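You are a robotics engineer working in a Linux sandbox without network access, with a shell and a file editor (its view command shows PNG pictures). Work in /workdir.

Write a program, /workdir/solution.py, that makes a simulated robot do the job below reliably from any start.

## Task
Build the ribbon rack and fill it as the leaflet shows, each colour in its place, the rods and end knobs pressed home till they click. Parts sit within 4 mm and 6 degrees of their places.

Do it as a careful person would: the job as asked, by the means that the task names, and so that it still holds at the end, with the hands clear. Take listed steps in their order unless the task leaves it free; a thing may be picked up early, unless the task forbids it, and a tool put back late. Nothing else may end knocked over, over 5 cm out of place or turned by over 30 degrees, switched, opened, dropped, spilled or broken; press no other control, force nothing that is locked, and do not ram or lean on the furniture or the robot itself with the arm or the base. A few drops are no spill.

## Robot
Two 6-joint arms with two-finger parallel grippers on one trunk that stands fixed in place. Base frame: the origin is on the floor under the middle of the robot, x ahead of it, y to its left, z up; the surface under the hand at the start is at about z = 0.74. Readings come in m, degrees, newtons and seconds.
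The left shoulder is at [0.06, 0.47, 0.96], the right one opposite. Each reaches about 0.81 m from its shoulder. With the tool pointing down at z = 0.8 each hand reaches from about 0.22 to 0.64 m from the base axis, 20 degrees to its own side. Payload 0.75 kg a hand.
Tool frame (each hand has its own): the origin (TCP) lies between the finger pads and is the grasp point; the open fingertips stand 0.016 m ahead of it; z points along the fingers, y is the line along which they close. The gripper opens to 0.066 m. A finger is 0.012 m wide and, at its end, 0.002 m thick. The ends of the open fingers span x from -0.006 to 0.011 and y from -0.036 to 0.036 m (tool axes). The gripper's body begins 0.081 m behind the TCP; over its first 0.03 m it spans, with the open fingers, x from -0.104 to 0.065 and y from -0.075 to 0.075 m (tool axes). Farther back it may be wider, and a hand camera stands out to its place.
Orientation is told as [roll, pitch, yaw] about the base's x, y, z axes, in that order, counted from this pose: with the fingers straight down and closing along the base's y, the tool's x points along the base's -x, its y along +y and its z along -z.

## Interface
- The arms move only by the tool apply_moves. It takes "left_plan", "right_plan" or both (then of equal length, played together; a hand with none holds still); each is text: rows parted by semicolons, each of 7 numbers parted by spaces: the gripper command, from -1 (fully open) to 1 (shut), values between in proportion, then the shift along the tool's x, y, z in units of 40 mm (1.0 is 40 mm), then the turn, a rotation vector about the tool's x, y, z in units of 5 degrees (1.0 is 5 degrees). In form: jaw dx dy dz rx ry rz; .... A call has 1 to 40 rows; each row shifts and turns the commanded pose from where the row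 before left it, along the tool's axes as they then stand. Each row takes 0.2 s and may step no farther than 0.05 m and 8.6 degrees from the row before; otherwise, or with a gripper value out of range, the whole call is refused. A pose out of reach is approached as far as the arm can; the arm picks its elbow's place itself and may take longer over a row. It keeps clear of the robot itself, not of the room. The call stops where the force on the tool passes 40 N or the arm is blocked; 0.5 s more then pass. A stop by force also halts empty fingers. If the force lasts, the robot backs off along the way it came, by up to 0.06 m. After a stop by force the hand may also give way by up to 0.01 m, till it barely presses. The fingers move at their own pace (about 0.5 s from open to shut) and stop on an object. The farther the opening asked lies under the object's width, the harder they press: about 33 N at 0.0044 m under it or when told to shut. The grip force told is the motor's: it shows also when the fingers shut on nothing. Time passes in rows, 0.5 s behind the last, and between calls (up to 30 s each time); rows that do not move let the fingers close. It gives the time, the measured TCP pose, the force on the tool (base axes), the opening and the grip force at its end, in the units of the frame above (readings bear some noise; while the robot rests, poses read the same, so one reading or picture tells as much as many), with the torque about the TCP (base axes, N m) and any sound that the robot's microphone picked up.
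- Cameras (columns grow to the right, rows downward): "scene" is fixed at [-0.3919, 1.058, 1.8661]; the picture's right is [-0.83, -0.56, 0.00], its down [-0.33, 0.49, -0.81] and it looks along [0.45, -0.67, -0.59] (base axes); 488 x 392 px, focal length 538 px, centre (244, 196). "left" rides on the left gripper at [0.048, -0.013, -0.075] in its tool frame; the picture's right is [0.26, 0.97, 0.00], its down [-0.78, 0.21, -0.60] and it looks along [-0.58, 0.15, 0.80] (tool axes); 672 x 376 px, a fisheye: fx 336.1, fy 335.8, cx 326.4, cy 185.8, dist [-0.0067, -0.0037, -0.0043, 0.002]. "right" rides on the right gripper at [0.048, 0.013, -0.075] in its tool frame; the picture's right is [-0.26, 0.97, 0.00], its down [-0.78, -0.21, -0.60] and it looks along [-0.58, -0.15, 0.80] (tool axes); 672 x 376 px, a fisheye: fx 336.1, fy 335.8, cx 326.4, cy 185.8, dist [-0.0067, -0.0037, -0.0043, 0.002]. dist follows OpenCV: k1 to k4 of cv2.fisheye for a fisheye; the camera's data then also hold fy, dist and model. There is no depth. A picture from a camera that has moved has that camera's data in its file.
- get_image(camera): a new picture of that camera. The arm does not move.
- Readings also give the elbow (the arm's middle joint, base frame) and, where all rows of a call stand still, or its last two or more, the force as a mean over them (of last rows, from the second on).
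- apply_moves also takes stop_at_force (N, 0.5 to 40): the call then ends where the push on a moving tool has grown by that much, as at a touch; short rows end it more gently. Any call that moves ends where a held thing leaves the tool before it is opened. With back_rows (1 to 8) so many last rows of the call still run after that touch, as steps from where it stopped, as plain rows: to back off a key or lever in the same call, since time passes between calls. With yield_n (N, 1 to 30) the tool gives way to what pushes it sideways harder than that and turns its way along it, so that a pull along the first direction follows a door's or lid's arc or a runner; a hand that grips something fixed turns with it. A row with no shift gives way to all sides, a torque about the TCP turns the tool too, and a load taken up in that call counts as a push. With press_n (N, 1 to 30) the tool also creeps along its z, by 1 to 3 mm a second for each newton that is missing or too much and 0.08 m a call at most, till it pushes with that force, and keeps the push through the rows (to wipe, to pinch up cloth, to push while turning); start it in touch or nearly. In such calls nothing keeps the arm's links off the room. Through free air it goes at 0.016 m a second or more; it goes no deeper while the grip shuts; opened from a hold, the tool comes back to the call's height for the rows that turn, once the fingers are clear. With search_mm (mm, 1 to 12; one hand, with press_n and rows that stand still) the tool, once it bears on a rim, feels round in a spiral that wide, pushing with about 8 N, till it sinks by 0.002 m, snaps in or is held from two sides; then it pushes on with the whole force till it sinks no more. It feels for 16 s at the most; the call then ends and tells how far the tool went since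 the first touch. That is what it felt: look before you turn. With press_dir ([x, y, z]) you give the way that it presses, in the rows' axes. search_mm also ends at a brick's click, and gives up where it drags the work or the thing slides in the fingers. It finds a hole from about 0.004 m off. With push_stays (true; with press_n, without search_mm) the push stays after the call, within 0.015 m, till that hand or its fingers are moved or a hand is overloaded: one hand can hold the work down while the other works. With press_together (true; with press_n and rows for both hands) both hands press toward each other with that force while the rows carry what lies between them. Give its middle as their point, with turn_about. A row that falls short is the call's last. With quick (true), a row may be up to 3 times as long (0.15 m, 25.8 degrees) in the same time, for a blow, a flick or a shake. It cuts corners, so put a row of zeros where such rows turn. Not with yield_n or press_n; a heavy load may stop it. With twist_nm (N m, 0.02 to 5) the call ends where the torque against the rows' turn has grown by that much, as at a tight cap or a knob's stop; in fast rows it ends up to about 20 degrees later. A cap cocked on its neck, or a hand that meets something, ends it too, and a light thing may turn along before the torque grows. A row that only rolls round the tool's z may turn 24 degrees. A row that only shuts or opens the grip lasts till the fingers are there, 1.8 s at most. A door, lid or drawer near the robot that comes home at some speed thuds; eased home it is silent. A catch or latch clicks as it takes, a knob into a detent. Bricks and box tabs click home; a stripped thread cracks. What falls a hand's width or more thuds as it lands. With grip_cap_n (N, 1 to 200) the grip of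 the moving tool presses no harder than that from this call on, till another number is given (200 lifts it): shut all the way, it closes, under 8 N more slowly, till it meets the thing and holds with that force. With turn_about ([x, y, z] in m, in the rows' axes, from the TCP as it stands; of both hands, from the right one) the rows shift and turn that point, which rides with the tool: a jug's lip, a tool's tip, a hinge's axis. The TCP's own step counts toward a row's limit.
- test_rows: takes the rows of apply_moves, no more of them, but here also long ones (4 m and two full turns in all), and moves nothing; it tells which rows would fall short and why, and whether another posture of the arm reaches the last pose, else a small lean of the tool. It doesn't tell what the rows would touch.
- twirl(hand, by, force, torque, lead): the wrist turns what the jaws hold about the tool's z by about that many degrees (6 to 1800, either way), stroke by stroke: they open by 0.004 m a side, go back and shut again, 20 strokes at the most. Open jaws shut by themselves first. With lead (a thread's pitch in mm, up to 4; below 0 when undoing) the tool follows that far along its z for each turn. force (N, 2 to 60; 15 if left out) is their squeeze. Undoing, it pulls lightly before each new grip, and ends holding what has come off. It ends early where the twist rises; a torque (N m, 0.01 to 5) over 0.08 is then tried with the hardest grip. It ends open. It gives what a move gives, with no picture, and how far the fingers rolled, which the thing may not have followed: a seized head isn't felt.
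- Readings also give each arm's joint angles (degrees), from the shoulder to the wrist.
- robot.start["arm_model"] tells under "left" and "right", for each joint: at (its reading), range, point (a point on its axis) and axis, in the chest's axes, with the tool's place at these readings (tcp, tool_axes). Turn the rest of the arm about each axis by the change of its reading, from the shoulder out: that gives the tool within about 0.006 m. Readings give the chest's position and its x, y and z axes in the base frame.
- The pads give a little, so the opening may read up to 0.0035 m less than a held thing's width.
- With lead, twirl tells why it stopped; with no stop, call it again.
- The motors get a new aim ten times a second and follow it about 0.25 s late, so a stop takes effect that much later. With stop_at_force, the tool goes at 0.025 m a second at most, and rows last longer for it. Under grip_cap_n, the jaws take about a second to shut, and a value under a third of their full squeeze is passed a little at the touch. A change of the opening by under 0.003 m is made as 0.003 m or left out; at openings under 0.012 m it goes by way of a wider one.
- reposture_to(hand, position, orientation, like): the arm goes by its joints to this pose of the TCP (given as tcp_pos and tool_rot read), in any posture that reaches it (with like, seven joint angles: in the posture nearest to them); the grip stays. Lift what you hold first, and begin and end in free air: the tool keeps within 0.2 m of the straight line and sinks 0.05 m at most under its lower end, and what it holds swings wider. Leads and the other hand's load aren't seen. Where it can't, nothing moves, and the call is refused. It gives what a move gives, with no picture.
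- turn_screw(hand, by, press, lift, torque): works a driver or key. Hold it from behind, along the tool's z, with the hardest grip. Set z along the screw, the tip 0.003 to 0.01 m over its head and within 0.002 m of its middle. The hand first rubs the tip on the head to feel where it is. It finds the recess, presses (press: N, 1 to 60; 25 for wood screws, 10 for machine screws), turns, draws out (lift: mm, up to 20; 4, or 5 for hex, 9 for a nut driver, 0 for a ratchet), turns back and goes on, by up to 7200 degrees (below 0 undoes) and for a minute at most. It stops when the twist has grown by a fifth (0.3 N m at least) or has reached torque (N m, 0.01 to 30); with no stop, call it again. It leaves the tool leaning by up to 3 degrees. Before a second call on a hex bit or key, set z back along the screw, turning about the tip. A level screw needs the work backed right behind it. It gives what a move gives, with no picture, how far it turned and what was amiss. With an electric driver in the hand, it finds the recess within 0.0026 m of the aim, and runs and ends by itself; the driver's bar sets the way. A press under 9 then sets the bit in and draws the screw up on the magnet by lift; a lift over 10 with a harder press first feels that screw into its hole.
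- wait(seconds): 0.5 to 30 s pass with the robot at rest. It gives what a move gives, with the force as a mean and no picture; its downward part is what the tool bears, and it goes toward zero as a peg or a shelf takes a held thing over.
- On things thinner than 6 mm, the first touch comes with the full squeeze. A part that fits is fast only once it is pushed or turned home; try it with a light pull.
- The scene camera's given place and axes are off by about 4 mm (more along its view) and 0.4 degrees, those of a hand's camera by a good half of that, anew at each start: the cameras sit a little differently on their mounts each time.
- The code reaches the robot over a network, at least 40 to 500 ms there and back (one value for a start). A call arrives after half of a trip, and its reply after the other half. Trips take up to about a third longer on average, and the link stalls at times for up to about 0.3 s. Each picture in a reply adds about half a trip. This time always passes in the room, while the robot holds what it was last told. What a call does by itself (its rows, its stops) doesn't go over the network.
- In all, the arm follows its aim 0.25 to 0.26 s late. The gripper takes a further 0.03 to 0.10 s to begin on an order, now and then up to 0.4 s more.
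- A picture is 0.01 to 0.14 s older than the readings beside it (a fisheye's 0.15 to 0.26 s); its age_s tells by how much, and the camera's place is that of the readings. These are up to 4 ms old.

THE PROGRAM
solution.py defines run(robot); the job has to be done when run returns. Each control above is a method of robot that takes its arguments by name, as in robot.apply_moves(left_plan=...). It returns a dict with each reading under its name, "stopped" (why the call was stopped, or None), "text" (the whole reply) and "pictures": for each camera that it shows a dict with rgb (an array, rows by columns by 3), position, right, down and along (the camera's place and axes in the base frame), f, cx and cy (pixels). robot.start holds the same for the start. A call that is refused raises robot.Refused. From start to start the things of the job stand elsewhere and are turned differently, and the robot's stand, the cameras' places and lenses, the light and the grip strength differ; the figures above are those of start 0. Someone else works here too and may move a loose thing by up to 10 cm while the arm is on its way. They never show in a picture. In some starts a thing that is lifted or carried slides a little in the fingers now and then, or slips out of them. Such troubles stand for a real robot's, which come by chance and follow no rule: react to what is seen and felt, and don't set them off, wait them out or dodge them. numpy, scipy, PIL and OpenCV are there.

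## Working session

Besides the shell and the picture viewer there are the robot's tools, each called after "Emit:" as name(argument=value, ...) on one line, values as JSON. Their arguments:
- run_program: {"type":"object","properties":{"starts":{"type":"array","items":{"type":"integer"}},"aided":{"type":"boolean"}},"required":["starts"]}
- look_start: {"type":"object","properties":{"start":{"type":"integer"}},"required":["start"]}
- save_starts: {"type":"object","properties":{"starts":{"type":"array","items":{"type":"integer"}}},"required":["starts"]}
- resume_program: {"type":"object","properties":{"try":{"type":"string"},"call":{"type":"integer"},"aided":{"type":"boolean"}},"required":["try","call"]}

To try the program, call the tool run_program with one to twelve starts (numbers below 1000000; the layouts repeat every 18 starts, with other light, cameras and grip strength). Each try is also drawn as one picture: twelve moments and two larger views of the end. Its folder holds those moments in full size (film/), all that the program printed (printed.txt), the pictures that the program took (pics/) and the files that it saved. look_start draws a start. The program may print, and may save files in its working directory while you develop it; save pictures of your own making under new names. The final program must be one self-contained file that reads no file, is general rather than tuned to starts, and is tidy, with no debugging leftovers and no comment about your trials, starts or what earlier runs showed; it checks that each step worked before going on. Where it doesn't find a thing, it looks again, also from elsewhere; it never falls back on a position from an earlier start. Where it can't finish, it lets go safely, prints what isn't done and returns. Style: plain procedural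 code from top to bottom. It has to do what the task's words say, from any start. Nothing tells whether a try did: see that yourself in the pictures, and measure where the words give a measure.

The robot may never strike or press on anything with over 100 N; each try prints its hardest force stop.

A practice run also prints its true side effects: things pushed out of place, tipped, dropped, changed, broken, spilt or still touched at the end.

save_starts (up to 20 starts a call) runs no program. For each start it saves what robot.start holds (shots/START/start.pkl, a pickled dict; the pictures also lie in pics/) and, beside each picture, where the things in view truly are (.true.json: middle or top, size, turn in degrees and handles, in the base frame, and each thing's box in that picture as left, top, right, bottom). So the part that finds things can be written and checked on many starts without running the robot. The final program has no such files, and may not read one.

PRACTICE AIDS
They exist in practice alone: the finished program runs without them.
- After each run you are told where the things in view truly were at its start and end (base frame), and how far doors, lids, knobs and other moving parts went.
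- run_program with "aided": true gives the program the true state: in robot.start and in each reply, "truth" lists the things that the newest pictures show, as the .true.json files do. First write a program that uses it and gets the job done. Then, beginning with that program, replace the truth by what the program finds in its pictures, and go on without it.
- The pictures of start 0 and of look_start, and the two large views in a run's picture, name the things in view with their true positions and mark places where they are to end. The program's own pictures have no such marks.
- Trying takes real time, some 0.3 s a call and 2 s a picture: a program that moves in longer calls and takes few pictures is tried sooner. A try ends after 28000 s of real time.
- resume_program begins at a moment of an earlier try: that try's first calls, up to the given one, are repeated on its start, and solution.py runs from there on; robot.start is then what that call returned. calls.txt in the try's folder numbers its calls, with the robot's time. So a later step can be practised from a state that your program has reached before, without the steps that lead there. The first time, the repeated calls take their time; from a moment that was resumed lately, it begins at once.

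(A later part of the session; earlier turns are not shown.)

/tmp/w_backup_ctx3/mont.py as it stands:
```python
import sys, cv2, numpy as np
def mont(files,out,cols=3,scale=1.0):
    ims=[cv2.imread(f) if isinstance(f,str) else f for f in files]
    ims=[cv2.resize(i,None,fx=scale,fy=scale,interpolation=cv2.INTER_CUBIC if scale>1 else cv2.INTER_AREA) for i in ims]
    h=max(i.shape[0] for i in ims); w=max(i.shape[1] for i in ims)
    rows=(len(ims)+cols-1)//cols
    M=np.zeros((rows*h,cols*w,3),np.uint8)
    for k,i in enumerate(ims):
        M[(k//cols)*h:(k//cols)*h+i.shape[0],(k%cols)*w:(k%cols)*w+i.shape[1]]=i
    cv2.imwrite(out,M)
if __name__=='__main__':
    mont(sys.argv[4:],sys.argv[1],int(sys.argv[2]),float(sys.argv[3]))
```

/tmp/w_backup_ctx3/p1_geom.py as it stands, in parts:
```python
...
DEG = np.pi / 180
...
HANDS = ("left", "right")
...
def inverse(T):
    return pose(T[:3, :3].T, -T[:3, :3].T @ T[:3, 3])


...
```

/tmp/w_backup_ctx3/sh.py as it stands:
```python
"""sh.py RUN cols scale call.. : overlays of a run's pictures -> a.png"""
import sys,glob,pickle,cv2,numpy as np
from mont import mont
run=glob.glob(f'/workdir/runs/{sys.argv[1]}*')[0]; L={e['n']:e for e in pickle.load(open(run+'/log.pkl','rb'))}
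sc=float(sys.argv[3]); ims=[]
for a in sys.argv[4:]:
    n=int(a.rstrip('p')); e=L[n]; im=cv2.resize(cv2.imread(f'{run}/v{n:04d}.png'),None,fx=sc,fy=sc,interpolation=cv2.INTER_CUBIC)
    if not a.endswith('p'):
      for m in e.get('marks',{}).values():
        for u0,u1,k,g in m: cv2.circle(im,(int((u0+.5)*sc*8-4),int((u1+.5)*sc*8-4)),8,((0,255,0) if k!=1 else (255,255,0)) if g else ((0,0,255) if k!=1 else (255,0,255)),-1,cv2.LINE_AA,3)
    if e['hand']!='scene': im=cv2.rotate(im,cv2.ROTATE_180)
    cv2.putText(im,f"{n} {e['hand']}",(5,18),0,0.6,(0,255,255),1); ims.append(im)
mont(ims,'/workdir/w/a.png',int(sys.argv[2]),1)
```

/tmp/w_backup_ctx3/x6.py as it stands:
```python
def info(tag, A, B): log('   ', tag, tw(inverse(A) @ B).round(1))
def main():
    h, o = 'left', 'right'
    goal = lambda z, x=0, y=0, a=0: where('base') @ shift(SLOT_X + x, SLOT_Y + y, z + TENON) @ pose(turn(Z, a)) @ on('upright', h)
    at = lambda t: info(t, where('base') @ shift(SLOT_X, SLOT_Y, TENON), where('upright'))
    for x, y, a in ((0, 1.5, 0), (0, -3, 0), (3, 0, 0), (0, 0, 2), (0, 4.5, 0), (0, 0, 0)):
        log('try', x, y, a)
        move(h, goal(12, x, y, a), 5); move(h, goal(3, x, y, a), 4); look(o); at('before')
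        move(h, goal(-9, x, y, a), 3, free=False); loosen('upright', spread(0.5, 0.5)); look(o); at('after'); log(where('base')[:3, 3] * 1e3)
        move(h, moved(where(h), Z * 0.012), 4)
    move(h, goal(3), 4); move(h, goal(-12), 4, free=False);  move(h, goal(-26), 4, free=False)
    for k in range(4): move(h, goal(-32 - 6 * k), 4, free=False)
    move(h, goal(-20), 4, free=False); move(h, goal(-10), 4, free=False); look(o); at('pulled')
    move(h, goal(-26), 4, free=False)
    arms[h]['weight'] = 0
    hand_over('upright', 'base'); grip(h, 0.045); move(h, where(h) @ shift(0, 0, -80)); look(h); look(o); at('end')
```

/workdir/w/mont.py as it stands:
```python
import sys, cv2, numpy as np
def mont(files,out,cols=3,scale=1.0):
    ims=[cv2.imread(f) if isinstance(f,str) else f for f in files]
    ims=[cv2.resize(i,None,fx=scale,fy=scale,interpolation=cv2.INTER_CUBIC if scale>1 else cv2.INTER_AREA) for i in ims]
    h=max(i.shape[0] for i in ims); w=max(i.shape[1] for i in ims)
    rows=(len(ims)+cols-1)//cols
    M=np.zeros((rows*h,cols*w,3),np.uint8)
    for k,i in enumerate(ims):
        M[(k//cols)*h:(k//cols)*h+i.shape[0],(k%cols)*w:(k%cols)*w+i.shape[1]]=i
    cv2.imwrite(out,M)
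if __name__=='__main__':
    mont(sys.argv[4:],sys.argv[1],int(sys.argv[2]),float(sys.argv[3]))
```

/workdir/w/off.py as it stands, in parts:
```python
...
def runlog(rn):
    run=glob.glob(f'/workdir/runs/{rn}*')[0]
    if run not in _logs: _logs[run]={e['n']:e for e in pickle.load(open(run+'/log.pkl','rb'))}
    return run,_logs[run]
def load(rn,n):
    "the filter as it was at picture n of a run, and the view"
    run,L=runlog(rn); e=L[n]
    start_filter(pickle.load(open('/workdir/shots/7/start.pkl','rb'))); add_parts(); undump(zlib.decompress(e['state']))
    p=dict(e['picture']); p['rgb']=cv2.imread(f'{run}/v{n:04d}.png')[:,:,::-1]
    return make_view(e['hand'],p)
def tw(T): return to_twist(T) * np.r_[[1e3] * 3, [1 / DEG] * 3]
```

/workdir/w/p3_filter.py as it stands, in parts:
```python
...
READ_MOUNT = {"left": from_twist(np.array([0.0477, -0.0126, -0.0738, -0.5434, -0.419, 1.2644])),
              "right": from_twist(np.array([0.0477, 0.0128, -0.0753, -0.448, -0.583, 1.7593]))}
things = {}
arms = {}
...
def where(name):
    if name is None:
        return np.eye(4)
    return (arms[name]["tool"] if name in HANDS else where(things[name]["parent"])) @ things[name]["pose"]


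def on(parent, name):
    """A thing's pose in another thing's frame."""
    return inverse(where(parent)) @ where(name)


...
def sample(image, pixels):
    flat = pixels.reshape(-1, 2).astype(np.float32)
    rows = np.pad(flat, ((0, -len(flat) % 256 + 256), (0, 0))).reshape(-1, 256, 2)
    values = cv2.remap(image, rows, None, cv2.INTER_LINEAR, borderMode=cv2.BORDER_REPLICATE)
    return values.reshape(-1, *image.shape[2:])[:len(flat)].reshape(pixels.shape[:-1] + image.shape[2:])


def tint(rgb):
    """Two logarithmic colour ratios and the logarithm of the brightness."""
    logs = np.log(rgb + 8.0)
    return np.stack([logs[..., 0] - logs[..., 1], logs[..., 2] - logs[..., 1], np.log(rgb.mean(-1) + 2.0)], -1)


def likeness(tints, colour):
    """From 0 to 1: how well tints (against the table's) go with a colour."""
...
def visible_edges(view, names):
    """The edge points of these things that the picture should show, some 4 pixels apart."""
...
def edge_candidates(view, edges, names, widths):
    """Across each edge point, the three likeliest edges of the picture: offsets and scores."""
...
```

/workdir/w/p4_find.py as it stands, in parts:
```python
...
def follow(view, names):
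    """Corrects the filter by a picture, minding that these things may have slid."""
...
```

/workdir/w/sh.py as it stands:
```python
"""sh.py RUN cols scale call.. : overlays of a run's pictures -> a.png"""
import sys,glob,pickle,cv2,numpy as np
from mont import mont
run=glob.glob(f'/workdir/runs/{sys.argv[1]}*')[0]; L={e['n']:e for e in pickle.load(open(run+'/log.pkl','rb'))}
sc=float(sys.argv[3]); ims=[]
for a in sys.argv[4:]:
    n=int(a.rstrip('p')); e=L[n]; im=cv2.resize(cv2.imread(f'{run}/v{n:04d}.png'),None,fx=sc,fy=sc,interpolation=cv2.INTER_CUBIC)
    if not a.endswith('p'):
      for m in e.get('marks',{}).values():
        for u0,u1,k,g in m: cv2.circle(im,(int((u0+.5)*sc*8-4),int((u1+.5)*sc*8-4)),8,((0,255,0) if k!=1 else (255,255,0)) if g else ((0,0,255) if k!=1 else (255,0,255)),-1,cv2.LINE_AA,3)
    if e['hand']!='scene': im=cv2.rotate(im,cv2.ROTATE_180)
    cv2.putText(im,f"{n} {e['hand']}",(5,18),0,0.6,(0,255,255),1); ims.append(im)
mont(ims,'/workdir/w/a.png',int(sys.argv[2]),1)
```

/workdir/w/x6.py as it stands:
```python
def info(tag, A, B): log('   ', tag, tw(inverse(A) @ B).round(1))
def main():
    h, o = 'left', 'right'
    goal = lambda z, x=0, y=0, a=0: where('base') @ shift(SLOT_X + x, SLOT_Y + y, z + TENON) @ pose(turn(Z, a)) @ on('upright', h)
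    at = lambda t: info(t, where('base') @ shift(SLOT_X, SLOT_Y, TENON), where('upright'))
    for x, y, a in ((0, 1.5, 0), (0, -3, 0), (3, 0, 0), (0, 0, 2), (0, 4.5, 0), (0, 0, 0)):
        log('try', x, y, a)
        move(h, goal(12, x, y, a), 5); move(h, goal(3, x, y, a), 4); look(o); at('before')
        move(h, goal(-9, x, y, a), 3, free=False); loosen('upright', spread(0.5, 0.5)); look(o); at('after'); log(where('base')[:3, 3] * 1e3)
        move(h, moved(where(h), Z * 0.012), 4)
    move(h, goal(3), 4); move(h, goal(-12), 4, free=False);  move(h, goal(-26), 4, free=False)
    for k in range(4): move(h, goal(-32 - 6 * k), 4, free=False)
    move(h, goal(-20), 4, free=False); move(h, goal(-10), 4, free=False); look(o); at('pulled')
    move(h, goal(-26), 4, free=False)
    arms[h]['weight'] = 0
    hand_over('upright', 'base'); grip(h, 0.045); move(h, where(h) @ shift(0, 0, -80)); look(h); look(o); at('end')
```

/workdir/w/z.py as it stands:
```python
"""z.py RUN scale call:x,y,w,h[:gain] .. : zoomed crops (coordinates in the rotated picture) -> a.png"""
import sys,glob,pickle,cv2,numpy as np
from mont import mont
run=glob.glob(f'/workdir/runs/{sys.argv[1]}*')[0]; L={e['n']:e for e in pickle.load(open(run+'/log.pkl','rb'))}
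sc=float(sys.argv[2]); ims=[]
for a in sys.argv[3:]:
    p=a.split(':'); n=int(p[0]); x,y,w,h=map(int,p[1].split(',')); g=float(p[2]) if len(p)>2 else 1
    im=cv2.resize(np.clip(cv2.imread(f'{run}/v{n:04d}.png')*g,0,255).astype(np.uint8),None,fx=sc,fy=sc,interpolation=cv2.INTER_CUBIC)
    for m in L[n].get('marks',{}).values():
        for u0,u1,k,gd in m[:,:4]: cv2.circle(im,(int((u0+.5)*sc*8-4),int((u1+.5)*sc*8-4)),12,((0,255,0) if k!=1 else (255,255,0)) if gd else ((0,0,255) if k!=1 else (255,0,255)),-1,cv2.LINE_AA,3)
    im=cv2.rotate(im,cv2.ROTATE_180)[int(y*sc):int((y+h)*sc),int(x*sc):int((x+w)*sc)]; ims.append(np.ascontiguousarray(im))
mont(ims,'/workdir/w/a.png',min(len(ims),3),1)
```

View /workdir/runs/020_start17/film.png

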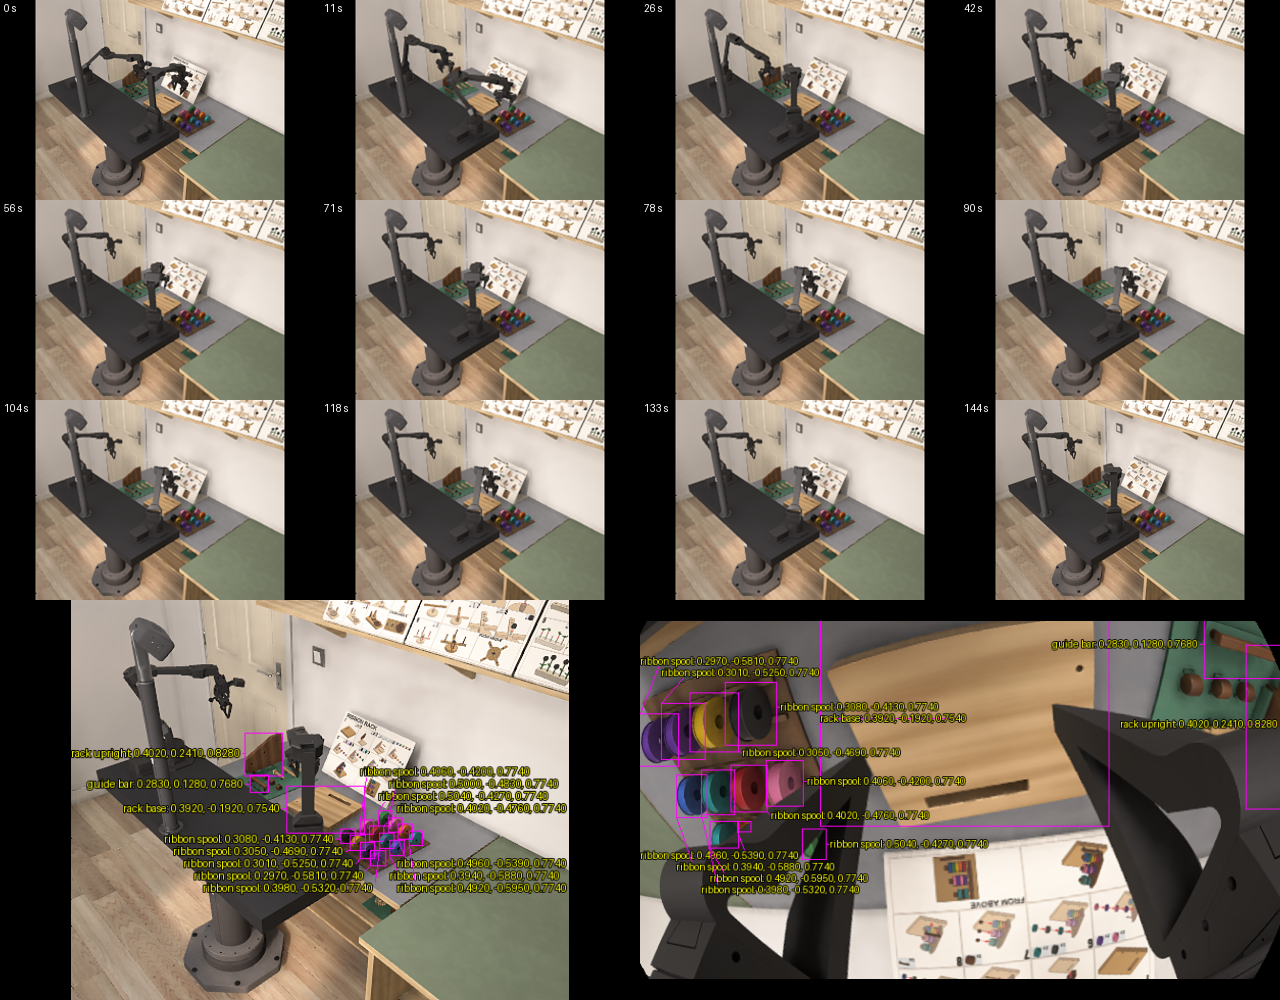

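```bash
cd /workdir/w; python3 sh.py 020_start17 2 1 20 22; cp a.png b.png; python3 - <<'E'
from off import *
run,L=runlog('020_start17')
for n in (19,21,23,32): 
    r=L[n]['reply']; print(n,r['right_tcp_pos'],r['right_tool_rot'],r['right_wrist_force'],r['right_wrist_torque'],r['right_joint angles'],r['right_elbow'])
v=load('020_start17',22); follow(v,['base']); print(tw(on('base','right')),tw(where('base')), tw(where('right')), arms['right']['errors'][:10]/DEG, arms['right']['errors'][10:13])
E
cut -c1-170 ../runs/020_start2/log.txt | awk '/== surveyed/,0' | head -24; cut -c1-170 ../runs/020_start16/log.txt | awk '/== surveyed/,0' | head -34
```

```text
19 [0.4748, -0.1906, 0.823] [-4.9, -7.7, 8.3] [-5.2, -3.6, 0.5] [-0.14, 0.07, 0.0] [37.2, 35.7, 0.0, 84.0, -9.6, 56.4, 34.2] [0.238, -0.3351, 1.1691]
21 [0.4747, -0.191, 0.7828] [-4.4, -7.9, 8.6] [-2.1, 0.4, 9.4] [0.2, 0.19, 0.05] [37.0, 39.6, 0.0, 85.6, -9.9, 50.4, 34.6] [0.25, -0.327, 1.1528]
23 [0.4772, -0.1887, 0.7829] [-4.2, -8.7, 10.0] [1.7, 1.9, 3.7] [0.01, 0.15, -0.02] [37.0, 39.6, 0.0, 85.6, -10.1, 49.4, 33.5] [0.25, -0.327, 1.1528]
32 [0.4778, -0.1907, 0.783] [-4.0, -8.7, 9.4] [-0.4, 2.3, 4.7] [-0.13, -0.06, -0.17] [36.7, 39.5, 0.0, 85.8, -9.9, 49.2, 33.7] [0.25, -0.328, 1.1529]
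[  12.36   75.82   28.9  -124.66  124.89    5.28] [ 392.96 -200.5   768.      0.03   -0.02  -84.6 ] [ 469.6  -205.67  796.93   -8.09  174.92    0.33] [-0.1  -0.75 -0.17  5.09  1.16 -0.23 -0.23  0.05 -0.59 -0.06] [ 0.01 -0.02  0.  ]
== surveyed call 17
found {'base': array([ 445.,  -15.,  768.,    0.,    0., -171.]), 'bar': array([ 309.,  310.,  751., -133.,    5.,  118.]), 'mat': array([474., 368., 740.,   0.,   0.,  -
  #18 l t26 n7 at [ 299.  360. 1030.] err [-0.5 -0.4  0.1 -0.4 -0.2  0.1] F [1.3, -1.0, -2.3] gap 66.0 g 0.1
  #19 r t29 n11 at [463. -84. 838.] err [ 0.7  0.9 -1.6  0.2  0.1 -0.2] F [-7.3, -6.6, 0.1] gap 66.0 g 0.0
  #20 r see mat:61/0.80 base:307/0.88 bar:43/0.53 up:12/0.75 rod1:25/1.00 rod2:27/0.93 rod3:25/0.92 knob1:13/0.92 knob2:14/1.00 knob3:18/1.00
  #21 r t31 n3 at [460. -87. 793.] err [-1.5 -1.3 -2.2  0.1  0.1 -0.2] F [1.3, -0.7, 1.9] gap 66.0 g 0.1
  #22 r see mat:13/0.69 base:323/0.76 bar:21/0.52 rod1:4/0.75 knob3:15/0.87
  #23 r t34 n4 at [461. -86. 775.] err [-0.6 -1.1  2.2 -0.   0.1 -0.1] F [-6.9, -7.5, 2.5] gap 65.8 g 0.1
  #24 r t36 n4 at [ 443. -110.  779.] err [-3.4  8.7  6.3  1.3 -0.1 -0.1] F [4.8, 11.4, -0.9] gap 65.8 g 0.0
  #25 r see mat:10/0.80 base:297/0.81 bar:8/0.50 knob3:8/1.00
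  #26 r t38 n5 at [ 412. -116.  782.] err [ 1.8  3.5  8.8  0.4 -1.6  4.9] F [6.4, 6.4, 0.5] gap 65.8 g 0.0
  #27 r see mat:9/0.67 base:295/0.91 bar:12/0.40 knob3:10/0.90
  #28 STOP stopped in row 6 (right hand): the arm was blocked (hand on something outside); the commanded pose is now the measured one
  #29 r t42 n4 at [ 400. -109.  825.] err [ 4.1  2.8  9.8  1.  -0.9  0.3] F [-0.5, -0.5, -4.5] gap 66.0 g 0.0
  #30 r t45 n6 at [ 321. -162. 1022.] err [-0.7  0.3 10.3  1.1 -1.   0.2] F [4.0, 5.0, 1.3] gap 66.0 g 0.2
  #31 r see mat:26/0.85 tray:55/0.98 base:170/0.98 up:25/0.96 rod1:24/0.92 rod2:25/0.96 rod3:19/0.84 s5:31/0.97 s6:30/0.93 s7:24/0.96 s8:12/0.83 s9:24/0.96 s10:30/0.90 s1
  #32 r t47 n5 at [310. -84. 970.] err [ 2.  -0.6 -1.1 -0.1 -0.   0.4] F [-3.2, -5.5, -0.7] gap 66.0 g 0.1
  #33 r see mat:9/1.00 tray:51/0.98 base:191/0.97 bar:45/0.82 s1:48/0.96 s2:36/0.97 s3:30/0.83 s4:10/0.80 s5:40/0.93 s6:37/0.97 s7:30/0.83 s8:24/0.96 s10:10/0.80 s11:20/0
  #34 r t51 n8 at [ 423. -113.  838.] err [ 1.1 -0.7 -1.9  0.2  0.2 -0. ] F [-4.4, -4.3, 1.4] gap 66.0 g 0.0
  #35 r see mat:29/0.86 tray:25/0.88 base:305/0.89 up:20/0.85 rod1:21/0.95 rod2:24/0.88 rod3:25/0.80 knob1:13/1.00 knob2:13/0.92 knob3:18/1.00
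  #36 r t53 n3 at [ 423. -114.  792.] err [ 0.6 -1.4 -2.4 -0.2  0.3 -0.1] F [-0.5, -0.9, 2.5] gap 66.0 g 0.0
  #37 r see mat:9/0.89 tray:24/0.92 base:322/0.77 knob2:7/0.86 knob3:18/0.94
  #38 r t56 n4 at [ 423. -112.  778.] err [ 0.3 -0.1  4.7  0.1  0.2 -0.6] F [-3.4, -5.0, 12.8] gap 65.3 g 0.1
  #39 r t58 n6 at [ 399. -105.  780.] err [ 4.   0.3  7.6 -0.1 -1.6  4.5] F [5.1, 1.7, 2.4] gap 65.8 g 0.0
== surveyed call 17
found {'base': array([ 400., -150.,  768.,    0.,    0., -174.]), 'bar': array([297., 125., 780.,   0.,   0.,   3.]), 'mat': array([401., 255., 740.,  -0.,   0.,   3.]), 
  #18 l t32 n10 at [ 300.  360. 1031.] err [ 0.5  0.1  1.2 -0.  -0.2 -0.2] F [4.1, -2.3, 1.8] gap 65.9 g 0.0
  #19 r t36 n12 at [ 376. -224.  842.] err [ 0.9  1.6  1.6  0.1 -0.3 -0.3] F [-2.9, -2.7, 0.1] gap 65.9 g 0.1
  #20 r see mat:43/0.79 base:303/0.96 bar:30/0.82 up:11/0.82 rod1:23/0.96 rod2:22/0.77 rod3:25/0.80 knob1:13/1.00 knob2:13/1.00 knob3:18/0.94
  #21 r t38 n4 at [ 375. -225.  795.] err [-0.3  0.6  0.6 -0.1 -0.1 -0.1] F [1.6, 1.9, 2.4] gap 65.9 g 0.0
  #22 r see mat:14/1.00 base:323/0.86 bar:6/0.63 knob3:12/0.75
  #23 r t41 n4 at [ 374. -226.  772.] err [-0.1 -1.1 -0.9 -0.1  0.2 -0.3] F [1.4, 1.9, 2.3] gap 65.9 g 0.1
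  #24 r t42 n3 at [ 352. -223.  779.] err [ 9.9 -0.8  6.7  0.5 -1.4  0.1] F [11.9, 1.2, 2.7] gap 64.8 g 0.1
  #25 r see mat:10/1.00 base:306/0.90 knob3:8/0.88
  #26 STOP stopped in row 5 (right hand): the force on the tool passed its limit at 40 N (the readings are from after the stop); the commanded pose is now the measured on
  #27 r t47 n4 at [ 353. -220.  821.] err [ 3.9  1.6  6.3  0.5 -0.8  0. ] F [0.6, 0.4, -3.1] gap 65.9 g 0.1
  #28 r t49 n6 at [ 273. -262. 1015.] err [-0.2 -0.   3.7  0.5 -0.9  0.3] F [4.6, 2.8, 0.7] gap 65.9 g 0.0
  #29 r see mat:21/0.57 tray:58/0.95 base:171/0.65 rod1:24/0.96 rod2:16/1.00 s5:31/0.90 s6:37/0.95 s7:36/0.92 s8:25/0.88 s9:24/0.96 s10:29/0.86 s11:28/0.93 s12:29/0.90
  #29 r see try base 4 [ 387. -149.  768.   -0.   -0.  180.] mat:21/0.57 tray:58/0.95 base:172/0.66 rod1:24/0.92 rod2:16/1.00 s5:31/0.90 s6:37/0.95 s7:36/0.86 s8:25/0.92 
  #30 r t54 n6 at [ 373. -308. 1012.] err [ 1.9  0.8  0.2 -0.2  0.1 -0.3] F [-4.5, -2.1, -3.0] gap 65.9 g 0.2
  #31 r see mat:46/0.83 tray:22/1.00 base:183/0.96 bar:28/0.86 up:76/0.96 rod1:27/0.96 rod2:28/0.86 rod3:26/0.85 knob1:9/0.78 knob2:9/0.96 knob3:12/1.00 s9:11/0.82
  #32 r t58 n10 at [ 260. -180.  975.] err [ 0.5  1.4  4.   0.6 -0.2  0. ] F [2.5, 3.8, 1.0] gap 65.9 g 0.1
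  #33 r see mat:6/1.00 tray:69/1.00 base:172/0.99 bar:53/0.91 up:13/1.00 knob1:7/0.43 knob2:9/1.00 knob3:6/1.00 s1:45/0.96 s2:34/0.82 s3:31/0.81 s4:11/0.82 s5:38/0.87 s6:
  #34 r t63 n11 at [ 354. -224.  838.] err [ 0.8 -3.3 -2.  -0.  -0.1 -0.3] F [1.6, 1.6, 2.2] gap 65.9 g 0.1
  #35 r see mat:40/0.97 base:304/0.93 bar:26/0.73 up:12/0.83 rod1:19/0.95 rod2:19/0.84 rod3:20/0.70 knob1:13/1.00 knob2:14/1.00 knob3:18/1.00
  #36 r t65 n3 at [ 352. -221.  794.] err [-0.9 -0.2 -0.8 -0.2  0.2 -0.2] F [2.2, 1.0, 2.9] gap 65.9 g 0.0
  #37 r see mat:17/1.00 base:321/0.86 bar:9/0.75 knob3:12/0.92
  #38 r t68 n4 at [ 352. -221.  775.] err [-0.1 -0.8  2.2  0.2 -0.2 -0.2] F [0.8, 0.3, 4.5] gap 65.9 g 0.0
  #39 r t70 n3 at [ 334. -216.  777.] err [ 5.7 -2.4  4.7  0.1 -0.8  1.5] F [9.4, -0.9, 2.2] gap 65.1 g 0.0
  #40 r see base:287/0.89 bar:7/0.86 knob3:8/0.88
  #41 r t73 n6 at [ 309. -191.  783.] err [ 1.8  3.6 10.7  0.6 -1.4  4.1] F [-2.7, -3.7, -0.1] gap 65.6 g 0.1
  #42 r see base:293/0.92 rod3:9/0.67 knob2:12/0.83 knob3:18/0.83
  #43 STOP stopped in row 5 (right hand): the force on the tool passed its limit at 40 N (the readings are from after the stop); the commanded pose is now the measured on
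  #44 r t77 n4 at [ 309. -184.  819.] err [ 1.7  0.8  4.2  0.7 -0.4  0.1] F [-1.4, -1.3, -3.7] gap 65.9 g 0.0
  #45 r t79 n6 at [ 261. -251. 1016.] err [-2.6  0.9  4.   1.  -1.   0.1] F [1.6, 2.2, -1.6] gap 65.9 g 0.0
  #46 r see mat:22/0.50 tray:57/0.95 base:174/0.96 up:23/1.00 rod1:24/0.96 rod2:25/0.92 rod3:7/0.86 s5:33/0.97 s6:36/0.94 s7:35/0.86 s8:19/0.79 s9:23/1.00 s10:29/0.86 s11
  #47 r t82 n5 at [ 251. -177.  972.] err [ 1.1 -1.7  0.8 -0.1  0.4 -0.1] F [-2.4, -4.1, -0.9] gap 65.9 g 0.0
  #48 r see mat:14/1.00 tray:74/0.99 base:190/0.83 bar:53/0.85 s1:45/0.96 s2:33/0.76 s3:30/0.93 s4:11/0.91 s5:38/0.92 s6:34/0.88 s7:28/0.79 s8:24/1.00 s11:10/0.90 s12:18/
```

View /workdir/w/b.png

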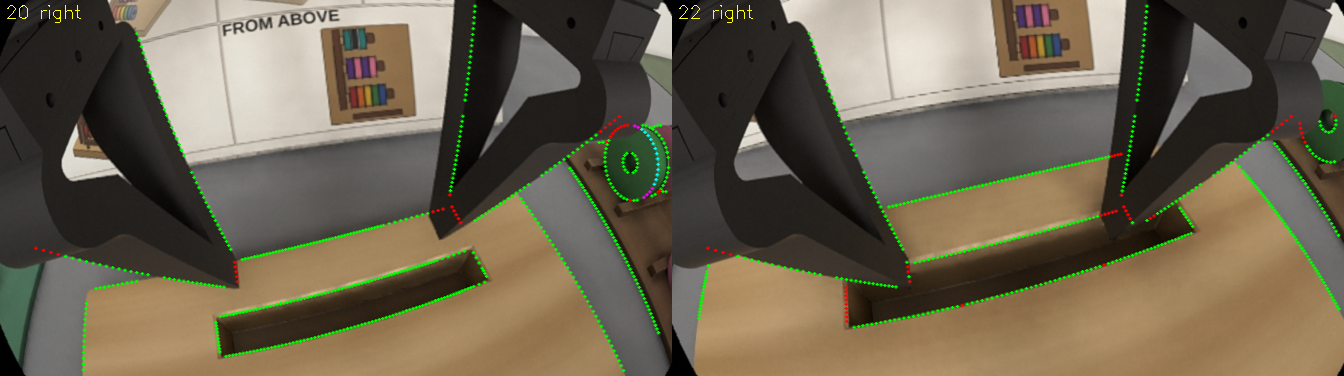

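```bash
cd /workdir/w; python3 z.py 020_start17 2.5 22:150,100,380,220:2.5 ; python3 - <<'E'
from off import *
for s in ('2','3','16','17'):
    v=load('020_start'+s,22 if s!='3' else 24)
    for h in HANDS: print(s,h,tw(things[h+' eye']['pose'])[:3],tw(inverse(READ_MOUNT[h])@things[h+' eye']['pose'])[3:], 'true-read',(where(h)[:3,3]-arms[h]['read'][:3,3])*1e3)
run,L=runlog('020_start17'); print({k:v for k,v in L[22]['picture'].items()}); print(L[23]['kw']); print(L[23]['reply']['text'])
E
grep -l "slot" x*.py
```

```text
2 left [ 47.51 -13.17 -75.31] [-0.02  0.03 -0.03] true-read [ 5.58 -2.7  -1.26]
2 right [ 48.2   12.7  -76.31] [-0.01  0.   -0.01] true-read [  5.05 -11.66   3.46]
3 left [ 47.6  -12.36 -75.01] [-0.    0.03 -0.05] true-read [ 2.22 -0.13 -3.89]
3 right [ 47.7   13.06 -75.16] [ 0.03 -0.01  0.03] true-read [-2.18 -3.9   0.75]
16 left [ 47.57 -12.18 -75.15] [-0.01  0.02  0.02] true-read [-1.86  3.5   0.33]
16 right [ 48.43  13.46 -76.26] [-0.02 -0.03  0.03] true-read [-2.13  5.48  1.08]
17 left [ 46.58 -12.95 -74.82] [-0.01 -0.02  0.01] true-read [-3.45 -1.59 -5.05]
17 right [ 44.89  14.73 -66.55] [-0.37 -1.27  1.13] true-read [ -4.81 -15.27  14.46]
{'position': array([ 0.42, -0.18,  0.85]), 'right': array([ 0.12,  0.99, -0.04]), 'down': array([ 0.7 , -0.05,  0.71]), 'along': array([ 0.7 , -0.11, -0.7 ]), 'f': 336.1, 'cx': 326.4, 'cy': 185.8, 'fy': 335.8, 'dist': array([-0.01, -0.  , -0.  ,  0.  ]), 'model': 'fisheye', 'age_s': 0.19}
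{'right_plan': '-1.000000 0.048029 0.079192 0.077813 -0.017041 0.006613 -0.036886; -1.000000 -0.006937 -0.037251 0.125058 0.017262 -0.009120 -0.000641; -1.000000 0.013613 0.002476 0.120682 -0.007176 0.002098 -0.010920; -1.000000 0.013555 0.002342 0.120673 -0.007188 0.001852 -0.010837; -1.000000 0.013501 0.002211 0.120665 -0.007194 0.001623 -0.010747; -1.000000 0.000000 0.000000 0.000000 0.000000 0.000000 0.000000; -1.000000 0.000000 0.000000 0.000000 0.000000 0.000000 0.000000'}
clock: 38.5
left_tcp_pos: [0.3006, 0.3609, 1.0329]
left_tool_rot: [-5.1, -13.9, -16.7]
left_wrist_force: [-1.0, 0.0, -1.8]
left_mean force: [3.27, -1.57, 1.56]
left_wrist_torque: [0.03, -0.15, -0.01]
left_finger_gap: 0.0659
left_grip_force: 0.0
left_joint angles: [21.4, -27.1, 0.0, 122.5, 4.2, 70.5, 3.1]
left_elbow: [-0.018, 0.501, 1.2541]
right_tcp_pos: [0.4772, -0.1887, 0.7829]
right_tool_rot: [-4.2, -8.7, 10.0]
right_wrist_force: [1.7, 1.9, 3.7]
right_mean force: [-19.1, -10.24, 33.5]
right_wrist_torque: [0.01, 0.15, -0.02]
right_finger_gap: 0.0659
right_grip_force: 0.0
right_joint angles: [37.0, 39.6, 0.0, 85.6, -10.1, 49.4, 33.5]
right_elbow: [0.25, -0.327, 1.1528]
right joints allow a turn about the tool's z of: [140.0, -210.0]
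chest position: [-0.0001, -0.0002, 0.9601]
chest axes: [[1.0, 0.0001, 0.0001], [-0.0001, 1.0, 0.0], [-0.0001, 0.0, 1.0]]
stops so far: 1, the hardest at 44 N
stopped in row 7 (right hand): the force on the tool passed its limit at 44 N (the readings are from after the stop); the commanded pose is now the measured one
```

View /workdir/w/a.png

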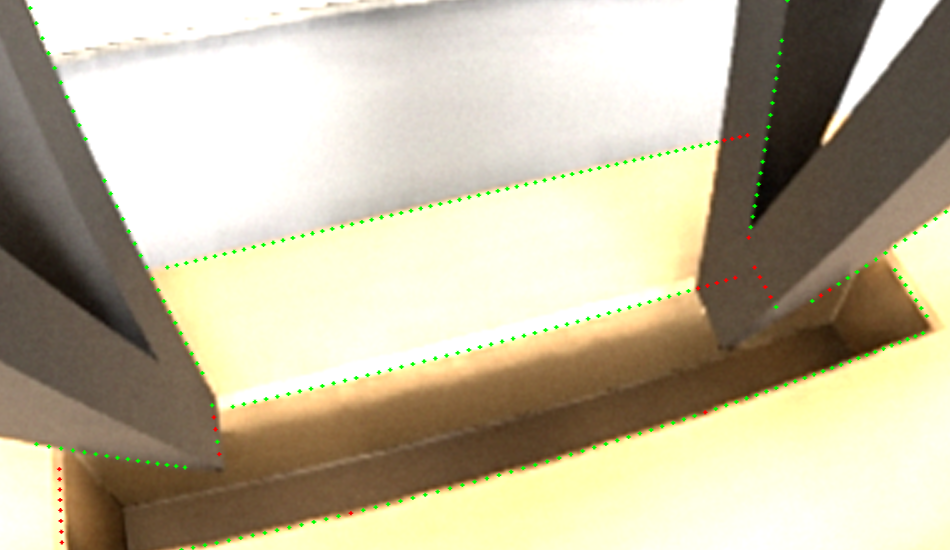

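Emit:
save_starts(starts=[101,102,103,104,105,106,107,108,109,110,111,112,113,114,115,116,117,118,119,120])

```text
shots/101: start.pkl, pics/000_scene.true.json, pics/000_right.true.json, pics/000_left.true.json
shots/102: start.pkl, pics/000_scene.true.json, pics/000_right.true.json, pics/000_left.true.json
shots/103: start.pkl, pics/000_scene.true.json, pics/000_right.true.json, pics/000_left.true.json
shots/104: start.pkl, pics/000_scene.true.json, pics/000_right.true.json, pics/000_left.true.json
shots/105: start.pkl, pics/000_scene.true.json, pics/000_right.true.json, pics/000_left.true.json
shots/106: start.pkl, pics/000_scene.true.json, pics/000_right.true.json, pics/000_left.true.json
shots/107: start.pkl, pics/000_scene.true.json, pics/000_right.true.json, pics/000_left.true.json
shots/108: start.pkl, pics/000_scene.true.json, pics/000_right.true.json, pics/000_left.true.json
shots/109: start.pkl, pics/000_scene.true.json, pics/000_right.true.json, pics/000_left.true.json
shots/110: start.pkl, pics/000_scene.true.json, pics/000_right.true.json, pics/000_left.true.json
shots/111: start.pkl, pics/000_scene.true.json, pics/000_right.true.json, pics/000_left.true.json
shots/112: start.pkl, pics/000_scene.true.json, pics/000_right.true.json, pics/000_left.true.json
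shots/113: start.pkl, pics/000_scene.true.json, pics/000_right.true.json, pics/000_left.true.json
shots/114: start.pkl, pics/000_scene.true.json, pics/000_right.true.json, pics/000_left.true.json
shots/115: start.pkl, pics/000_scene.true.json, pics/000_right.true.json, pics/000_left.true.json
shots/116: start.pkl, pics/000_scene.true.json, pics/000_right.true.json, pics/000_left.true.json
shots/117: start.pkl, pics/000_scene.true.json, pics/000_right.true.json, pics/000_left.true.json
shots/118: start.pkl, pics/000_scene.true.json, pics/000_right.true.json, pics/000_left.true.json
shots/119: start.pkl, pics/000_scene.true.json, pics/000_right.true.json, pics/000_left.true.json
shots/120: start.pkl, pics/000_scene.true.json, pics/000_right.true.json, pics/000_left.true.json
```

```bash
cd /workdir/w; python3 sh.py 020_start17 2 1 3 6; ls ../shots | wc -l; grep -l "SLOT" x*.py; cat x5.py | head -40
```

```text
38
x1.py
x5.py
x6.py
x8.py
def info(tag, A, B): log('   ', tag, tw(inverse(A) @ B).round(1))
def main():
    survey(); mark('survey')
    h, o = 'left', 'right'
    G = shift(12, 0, 80) @ tool_pose([0, 0, 0], 0, 28)
    back = lambda d: where('upright') @ G @ shift(0, 0, -d)
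    travel({h: back(110), o: gaze(apply(where('base'), [0.014, 0.075, 0.0]), 0.27, 75, 55)}, {h: 0.045}); look(h); look(o)
    move(h, back(65)); look(h)
    move(h, back(0), 15); look(h)
    take(h, 'upright', G, 0.018); look(h)
    arms[h]['weight'] = 2.5
    move(h, moved(where(h), Z * 0.04), 10); look(h); info('inhand', inverse(G), on(h, 'upright'))
    mark('held')
    goal = lambda z, x=0, y=0: where('base') @ shift(SLOT_X + x, SLOT_Y + y, z + TENON) @ on('upright', h)
    log('q', joints_for(h, goal(0)))
    travel({h: goal(40)}); look(h); look(o); info('at', where('base') @ shift(SLOT_X, SLOT_Y, TENON), where('upright'))
    move(h, goal(15), 10); look(h); look(o); info('at', where('base') @ shift(SLOT_X, SLOT_Y, TENON), where('upright'))
    move(h, goal(5), 5); look(h); look(o); info('at', where('base') @ shift(SLOT_X, SLOT_Y, TENON), where('upright'))
    mark('over')
    for z in (-4, -12, -24):
        move(h, goal(z), 4, free=False); look(o); info('at', where('base') @ shift(SLOT_X, SLOT_Y, TENON), where('upright'))
```

View /workdir/w/a.png

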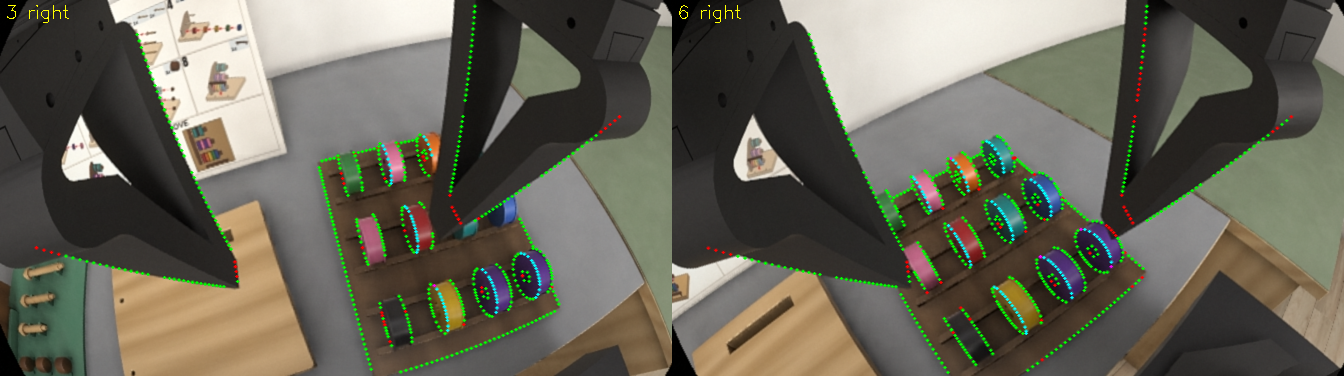

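```bash
cd /workdir/w; cat > t14.py <<'E'
from off import *
v=load('020_start17',3); names=['right finger -1','right finger 1']
print('white',v['white'], tw(things['right eye']['pose']))
e=visible_edges(v,names); o,s=edge_candidates(v,e,names,np.full(len(e['kind']),18.))
for i in range(0,len(o),9):
    p,n=e['pixels'][i],e['normals'][i]
    t=tint(sample(v['image'],np.array([p-4*n,p+4*n])))-v['white']
    print(e['thing'][i],(e['local'][i]*1e3).round(),o[i].round(1),s[i].round(2),t[0],likeness(t,'finger'))
E
python3 t14.py; grep -n "SLOT" x8.py x6.py | cut -c1-200; sed -n 1,40p x8.py
```

```text
white [ 0.01 -0.    4.83] [ 48.    13.   -75.7  -25.67 -33.4  100.8 ]
0 [ 7.  0. 16.] [ 14.1 -14.5  -2.2] [0.76 0.21 0.15] [ 0.03 -0.05 -0.87] [1. 1.]
0 [-4. -1.  8.] [11.7 -8.1 -5.8] [0.92 0.44 0.37] [ 0.04 -0.08 -1.19] [1. 1.]
0 [-9. -2. -4.] [ -6.4  11.9 -13.1] [0.5  0.2  0.02] [ 0.05 -0.05 -1.15] [1. 1.]
0 [-15.  -4. -20.] [13.  -6.6  9.5] [0.97 0.5  0.1 ] [ 0.04 -0.08 -1.07] [1. 1.]
0 [-19.  -5. -33.] [13.7 -6.5 10.5] [0.97 0.5  0.07] [ 0.03 -0.07 -1.05] [1. 1.]
0 [ 9. -4. 12.] [-2.6 -9.  16.4] [0.94 0.51 0.16] [-0.13 -0.02 -0.77] [0.64 0.  ]
0 [12. -9. -0.] [ -2.4 -15.7  12.9] [0.87 0.52 0.11] [ 0.02  0.03 -0.85] [0.96 0.02]
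0 [ 15. -16. -15.] [ -3.2  -6.6 -14.7] [0.97 0.14 0.01] [ 0.02 -0.01 -0.52] [1.   0.08]
0 [ 17. -21. -28.] [ -4.1 -11.7  -7.7] [0.93 0.5  0.06] [-0.04 -0.14 -0.26] [0.9  0.16]
1 [ 1.  0. 16.] [ -5.7  -2.1 -12.3] [0.87 0.02 0.02] [ 0.19 -0.31  0.09] [0.05 0.03]
1 [-6.  1.  3.] [ -6.9 -13.7 -15.5] [0.86 0.   0.  ] [ 0.17 -0.3   0.31] [0.02 0.02]
1 [-11.   3. -10.] [-7.4 17.7  4.4] [0.71 0.27 0.07] [ 0.   0.  -0.1] [0.67 0.84]
1 [-17.   4. -26.] [ -8.3 -11.3   7.3] [0.99 0.19 0.15] [ 0.01 -0.05  0.21] [0.05 0.02]
1 [-21.   5. -38.] [ -8.7 -12.2  14.8] [1.   0.18 0.09] [ 0.   -0.04  0.7 ] [0. 0.]
1 [10.  6.  6.] [  3.7  -5.  -11.7] [0.97 0.5  0.02] [ 0.03 -0.06 -0.8 ] [1.   0.17]
1 [13. 12. -6.] [  4.3 -15.1   7.5] [0.78 0.5  0.03] [ 0.05 -0.05 -0.78] [1.   0.25]
1 [ 16.  18. -21.] [  4.3   9.6 -17.2] [0.89 0.02 0.01] [ 0.04 -0.05 -0.8 ] [1.   0.34]
1 [ 18.  23. -33.] [ 4.3 -8.5 16.8] [0.94 0.53 0.16] [ 0.02 -0.04 -0.84] [1.   0.31]
x8.py:24:    look(o, ['upright']); look(h, [name]); at(); info('upright', where('base') @ shift(SLOT_X, SLOT_Y, 0), where('upright')); log(tw(where('base')))
x6.py:4:    goal = lambda z, x=0, y=0, a=0: where('base') @ shift(SLOT_X + x, SLOT_Y + y, z + TENON) @ pose(turn(Z, a)) @ on('upright', h)
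x6.py:5:    at = lambda t: info(t, where('base') @ shift(SLOT_X, SLOT_Y, TENON), where('upright'))
def info(tag, A, B): log('   ', tag, tw(inverse(A) @ B).round(1))
def main():
    k = 0; name = RODS[k]; h, o = 'right', 'left'
    seat = shift(ROD_HOLES[k][0], -UPRIGHT_HALF, ROD_HOLES[k][1])
    goal = lambda d: where('upright') @ seat @ shift(0, -d, 0) @ on(name, h)
    B = plan_brace(o, ROD_HOLES[k], goal(0), 0.012)
    brace = lambda d: where('upright') @ shift(0, d, 0) @ B
    at = lambda: info('rod', where('upright') @ seat, where(name))
    for d in (12, 7, 2):
        drive({o: line(where(o), brace(0.5), 4), h: line(where(h), goal(d), 3)}, free=False); at()
    look(o); look(h, [name]); at()
    axis = where('upright')[:3, 1]
    arms[o]['push_at'] = np.array([0.004, 0, 0.0157]); arms[h]['push_at'] = np.array([0.0025, 0, 0.009])
    for f in (4, 8, 12, 16, 20, 24, 28):
        arms[h]['push'], arms[o]['push'] = axis * f, -axis * f; log('push', f)
        drive({o: [brace(0)], h: [goal(0)]}, free=False); at()
        if 'click' in world['reply']['text']: log(world['reply']['text'][-300:], [k for k in world['reply'] if 'left' not in k and 'right' not in k]); break
    look(o); look(h, [name]); at()
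    for f in (f / 2, 0):
        arms[h]['push'], arms[o]['push'] = axis * f, -axis * f
        drive({o: [brace(0)], h: [goal(0)]}, free=False); at()
    hand_over(name, 'upright'); loosen('upright', spread(1, 1)); loosen('base', spread([2, 2, 0], [0, 0, 1]))
    grip(h, 0.03); drive({o: line(where(o), brace(30), 10), h: line(where(h), where(h) @ shift(0, 0, -50), 10)})
    look(o, ['upright']); look(h, [name]); at(); info('upright', where('base') @ shift(SLOT_X, SLOT_Y, 0), where('upright')); log(tw(where('base')))
```

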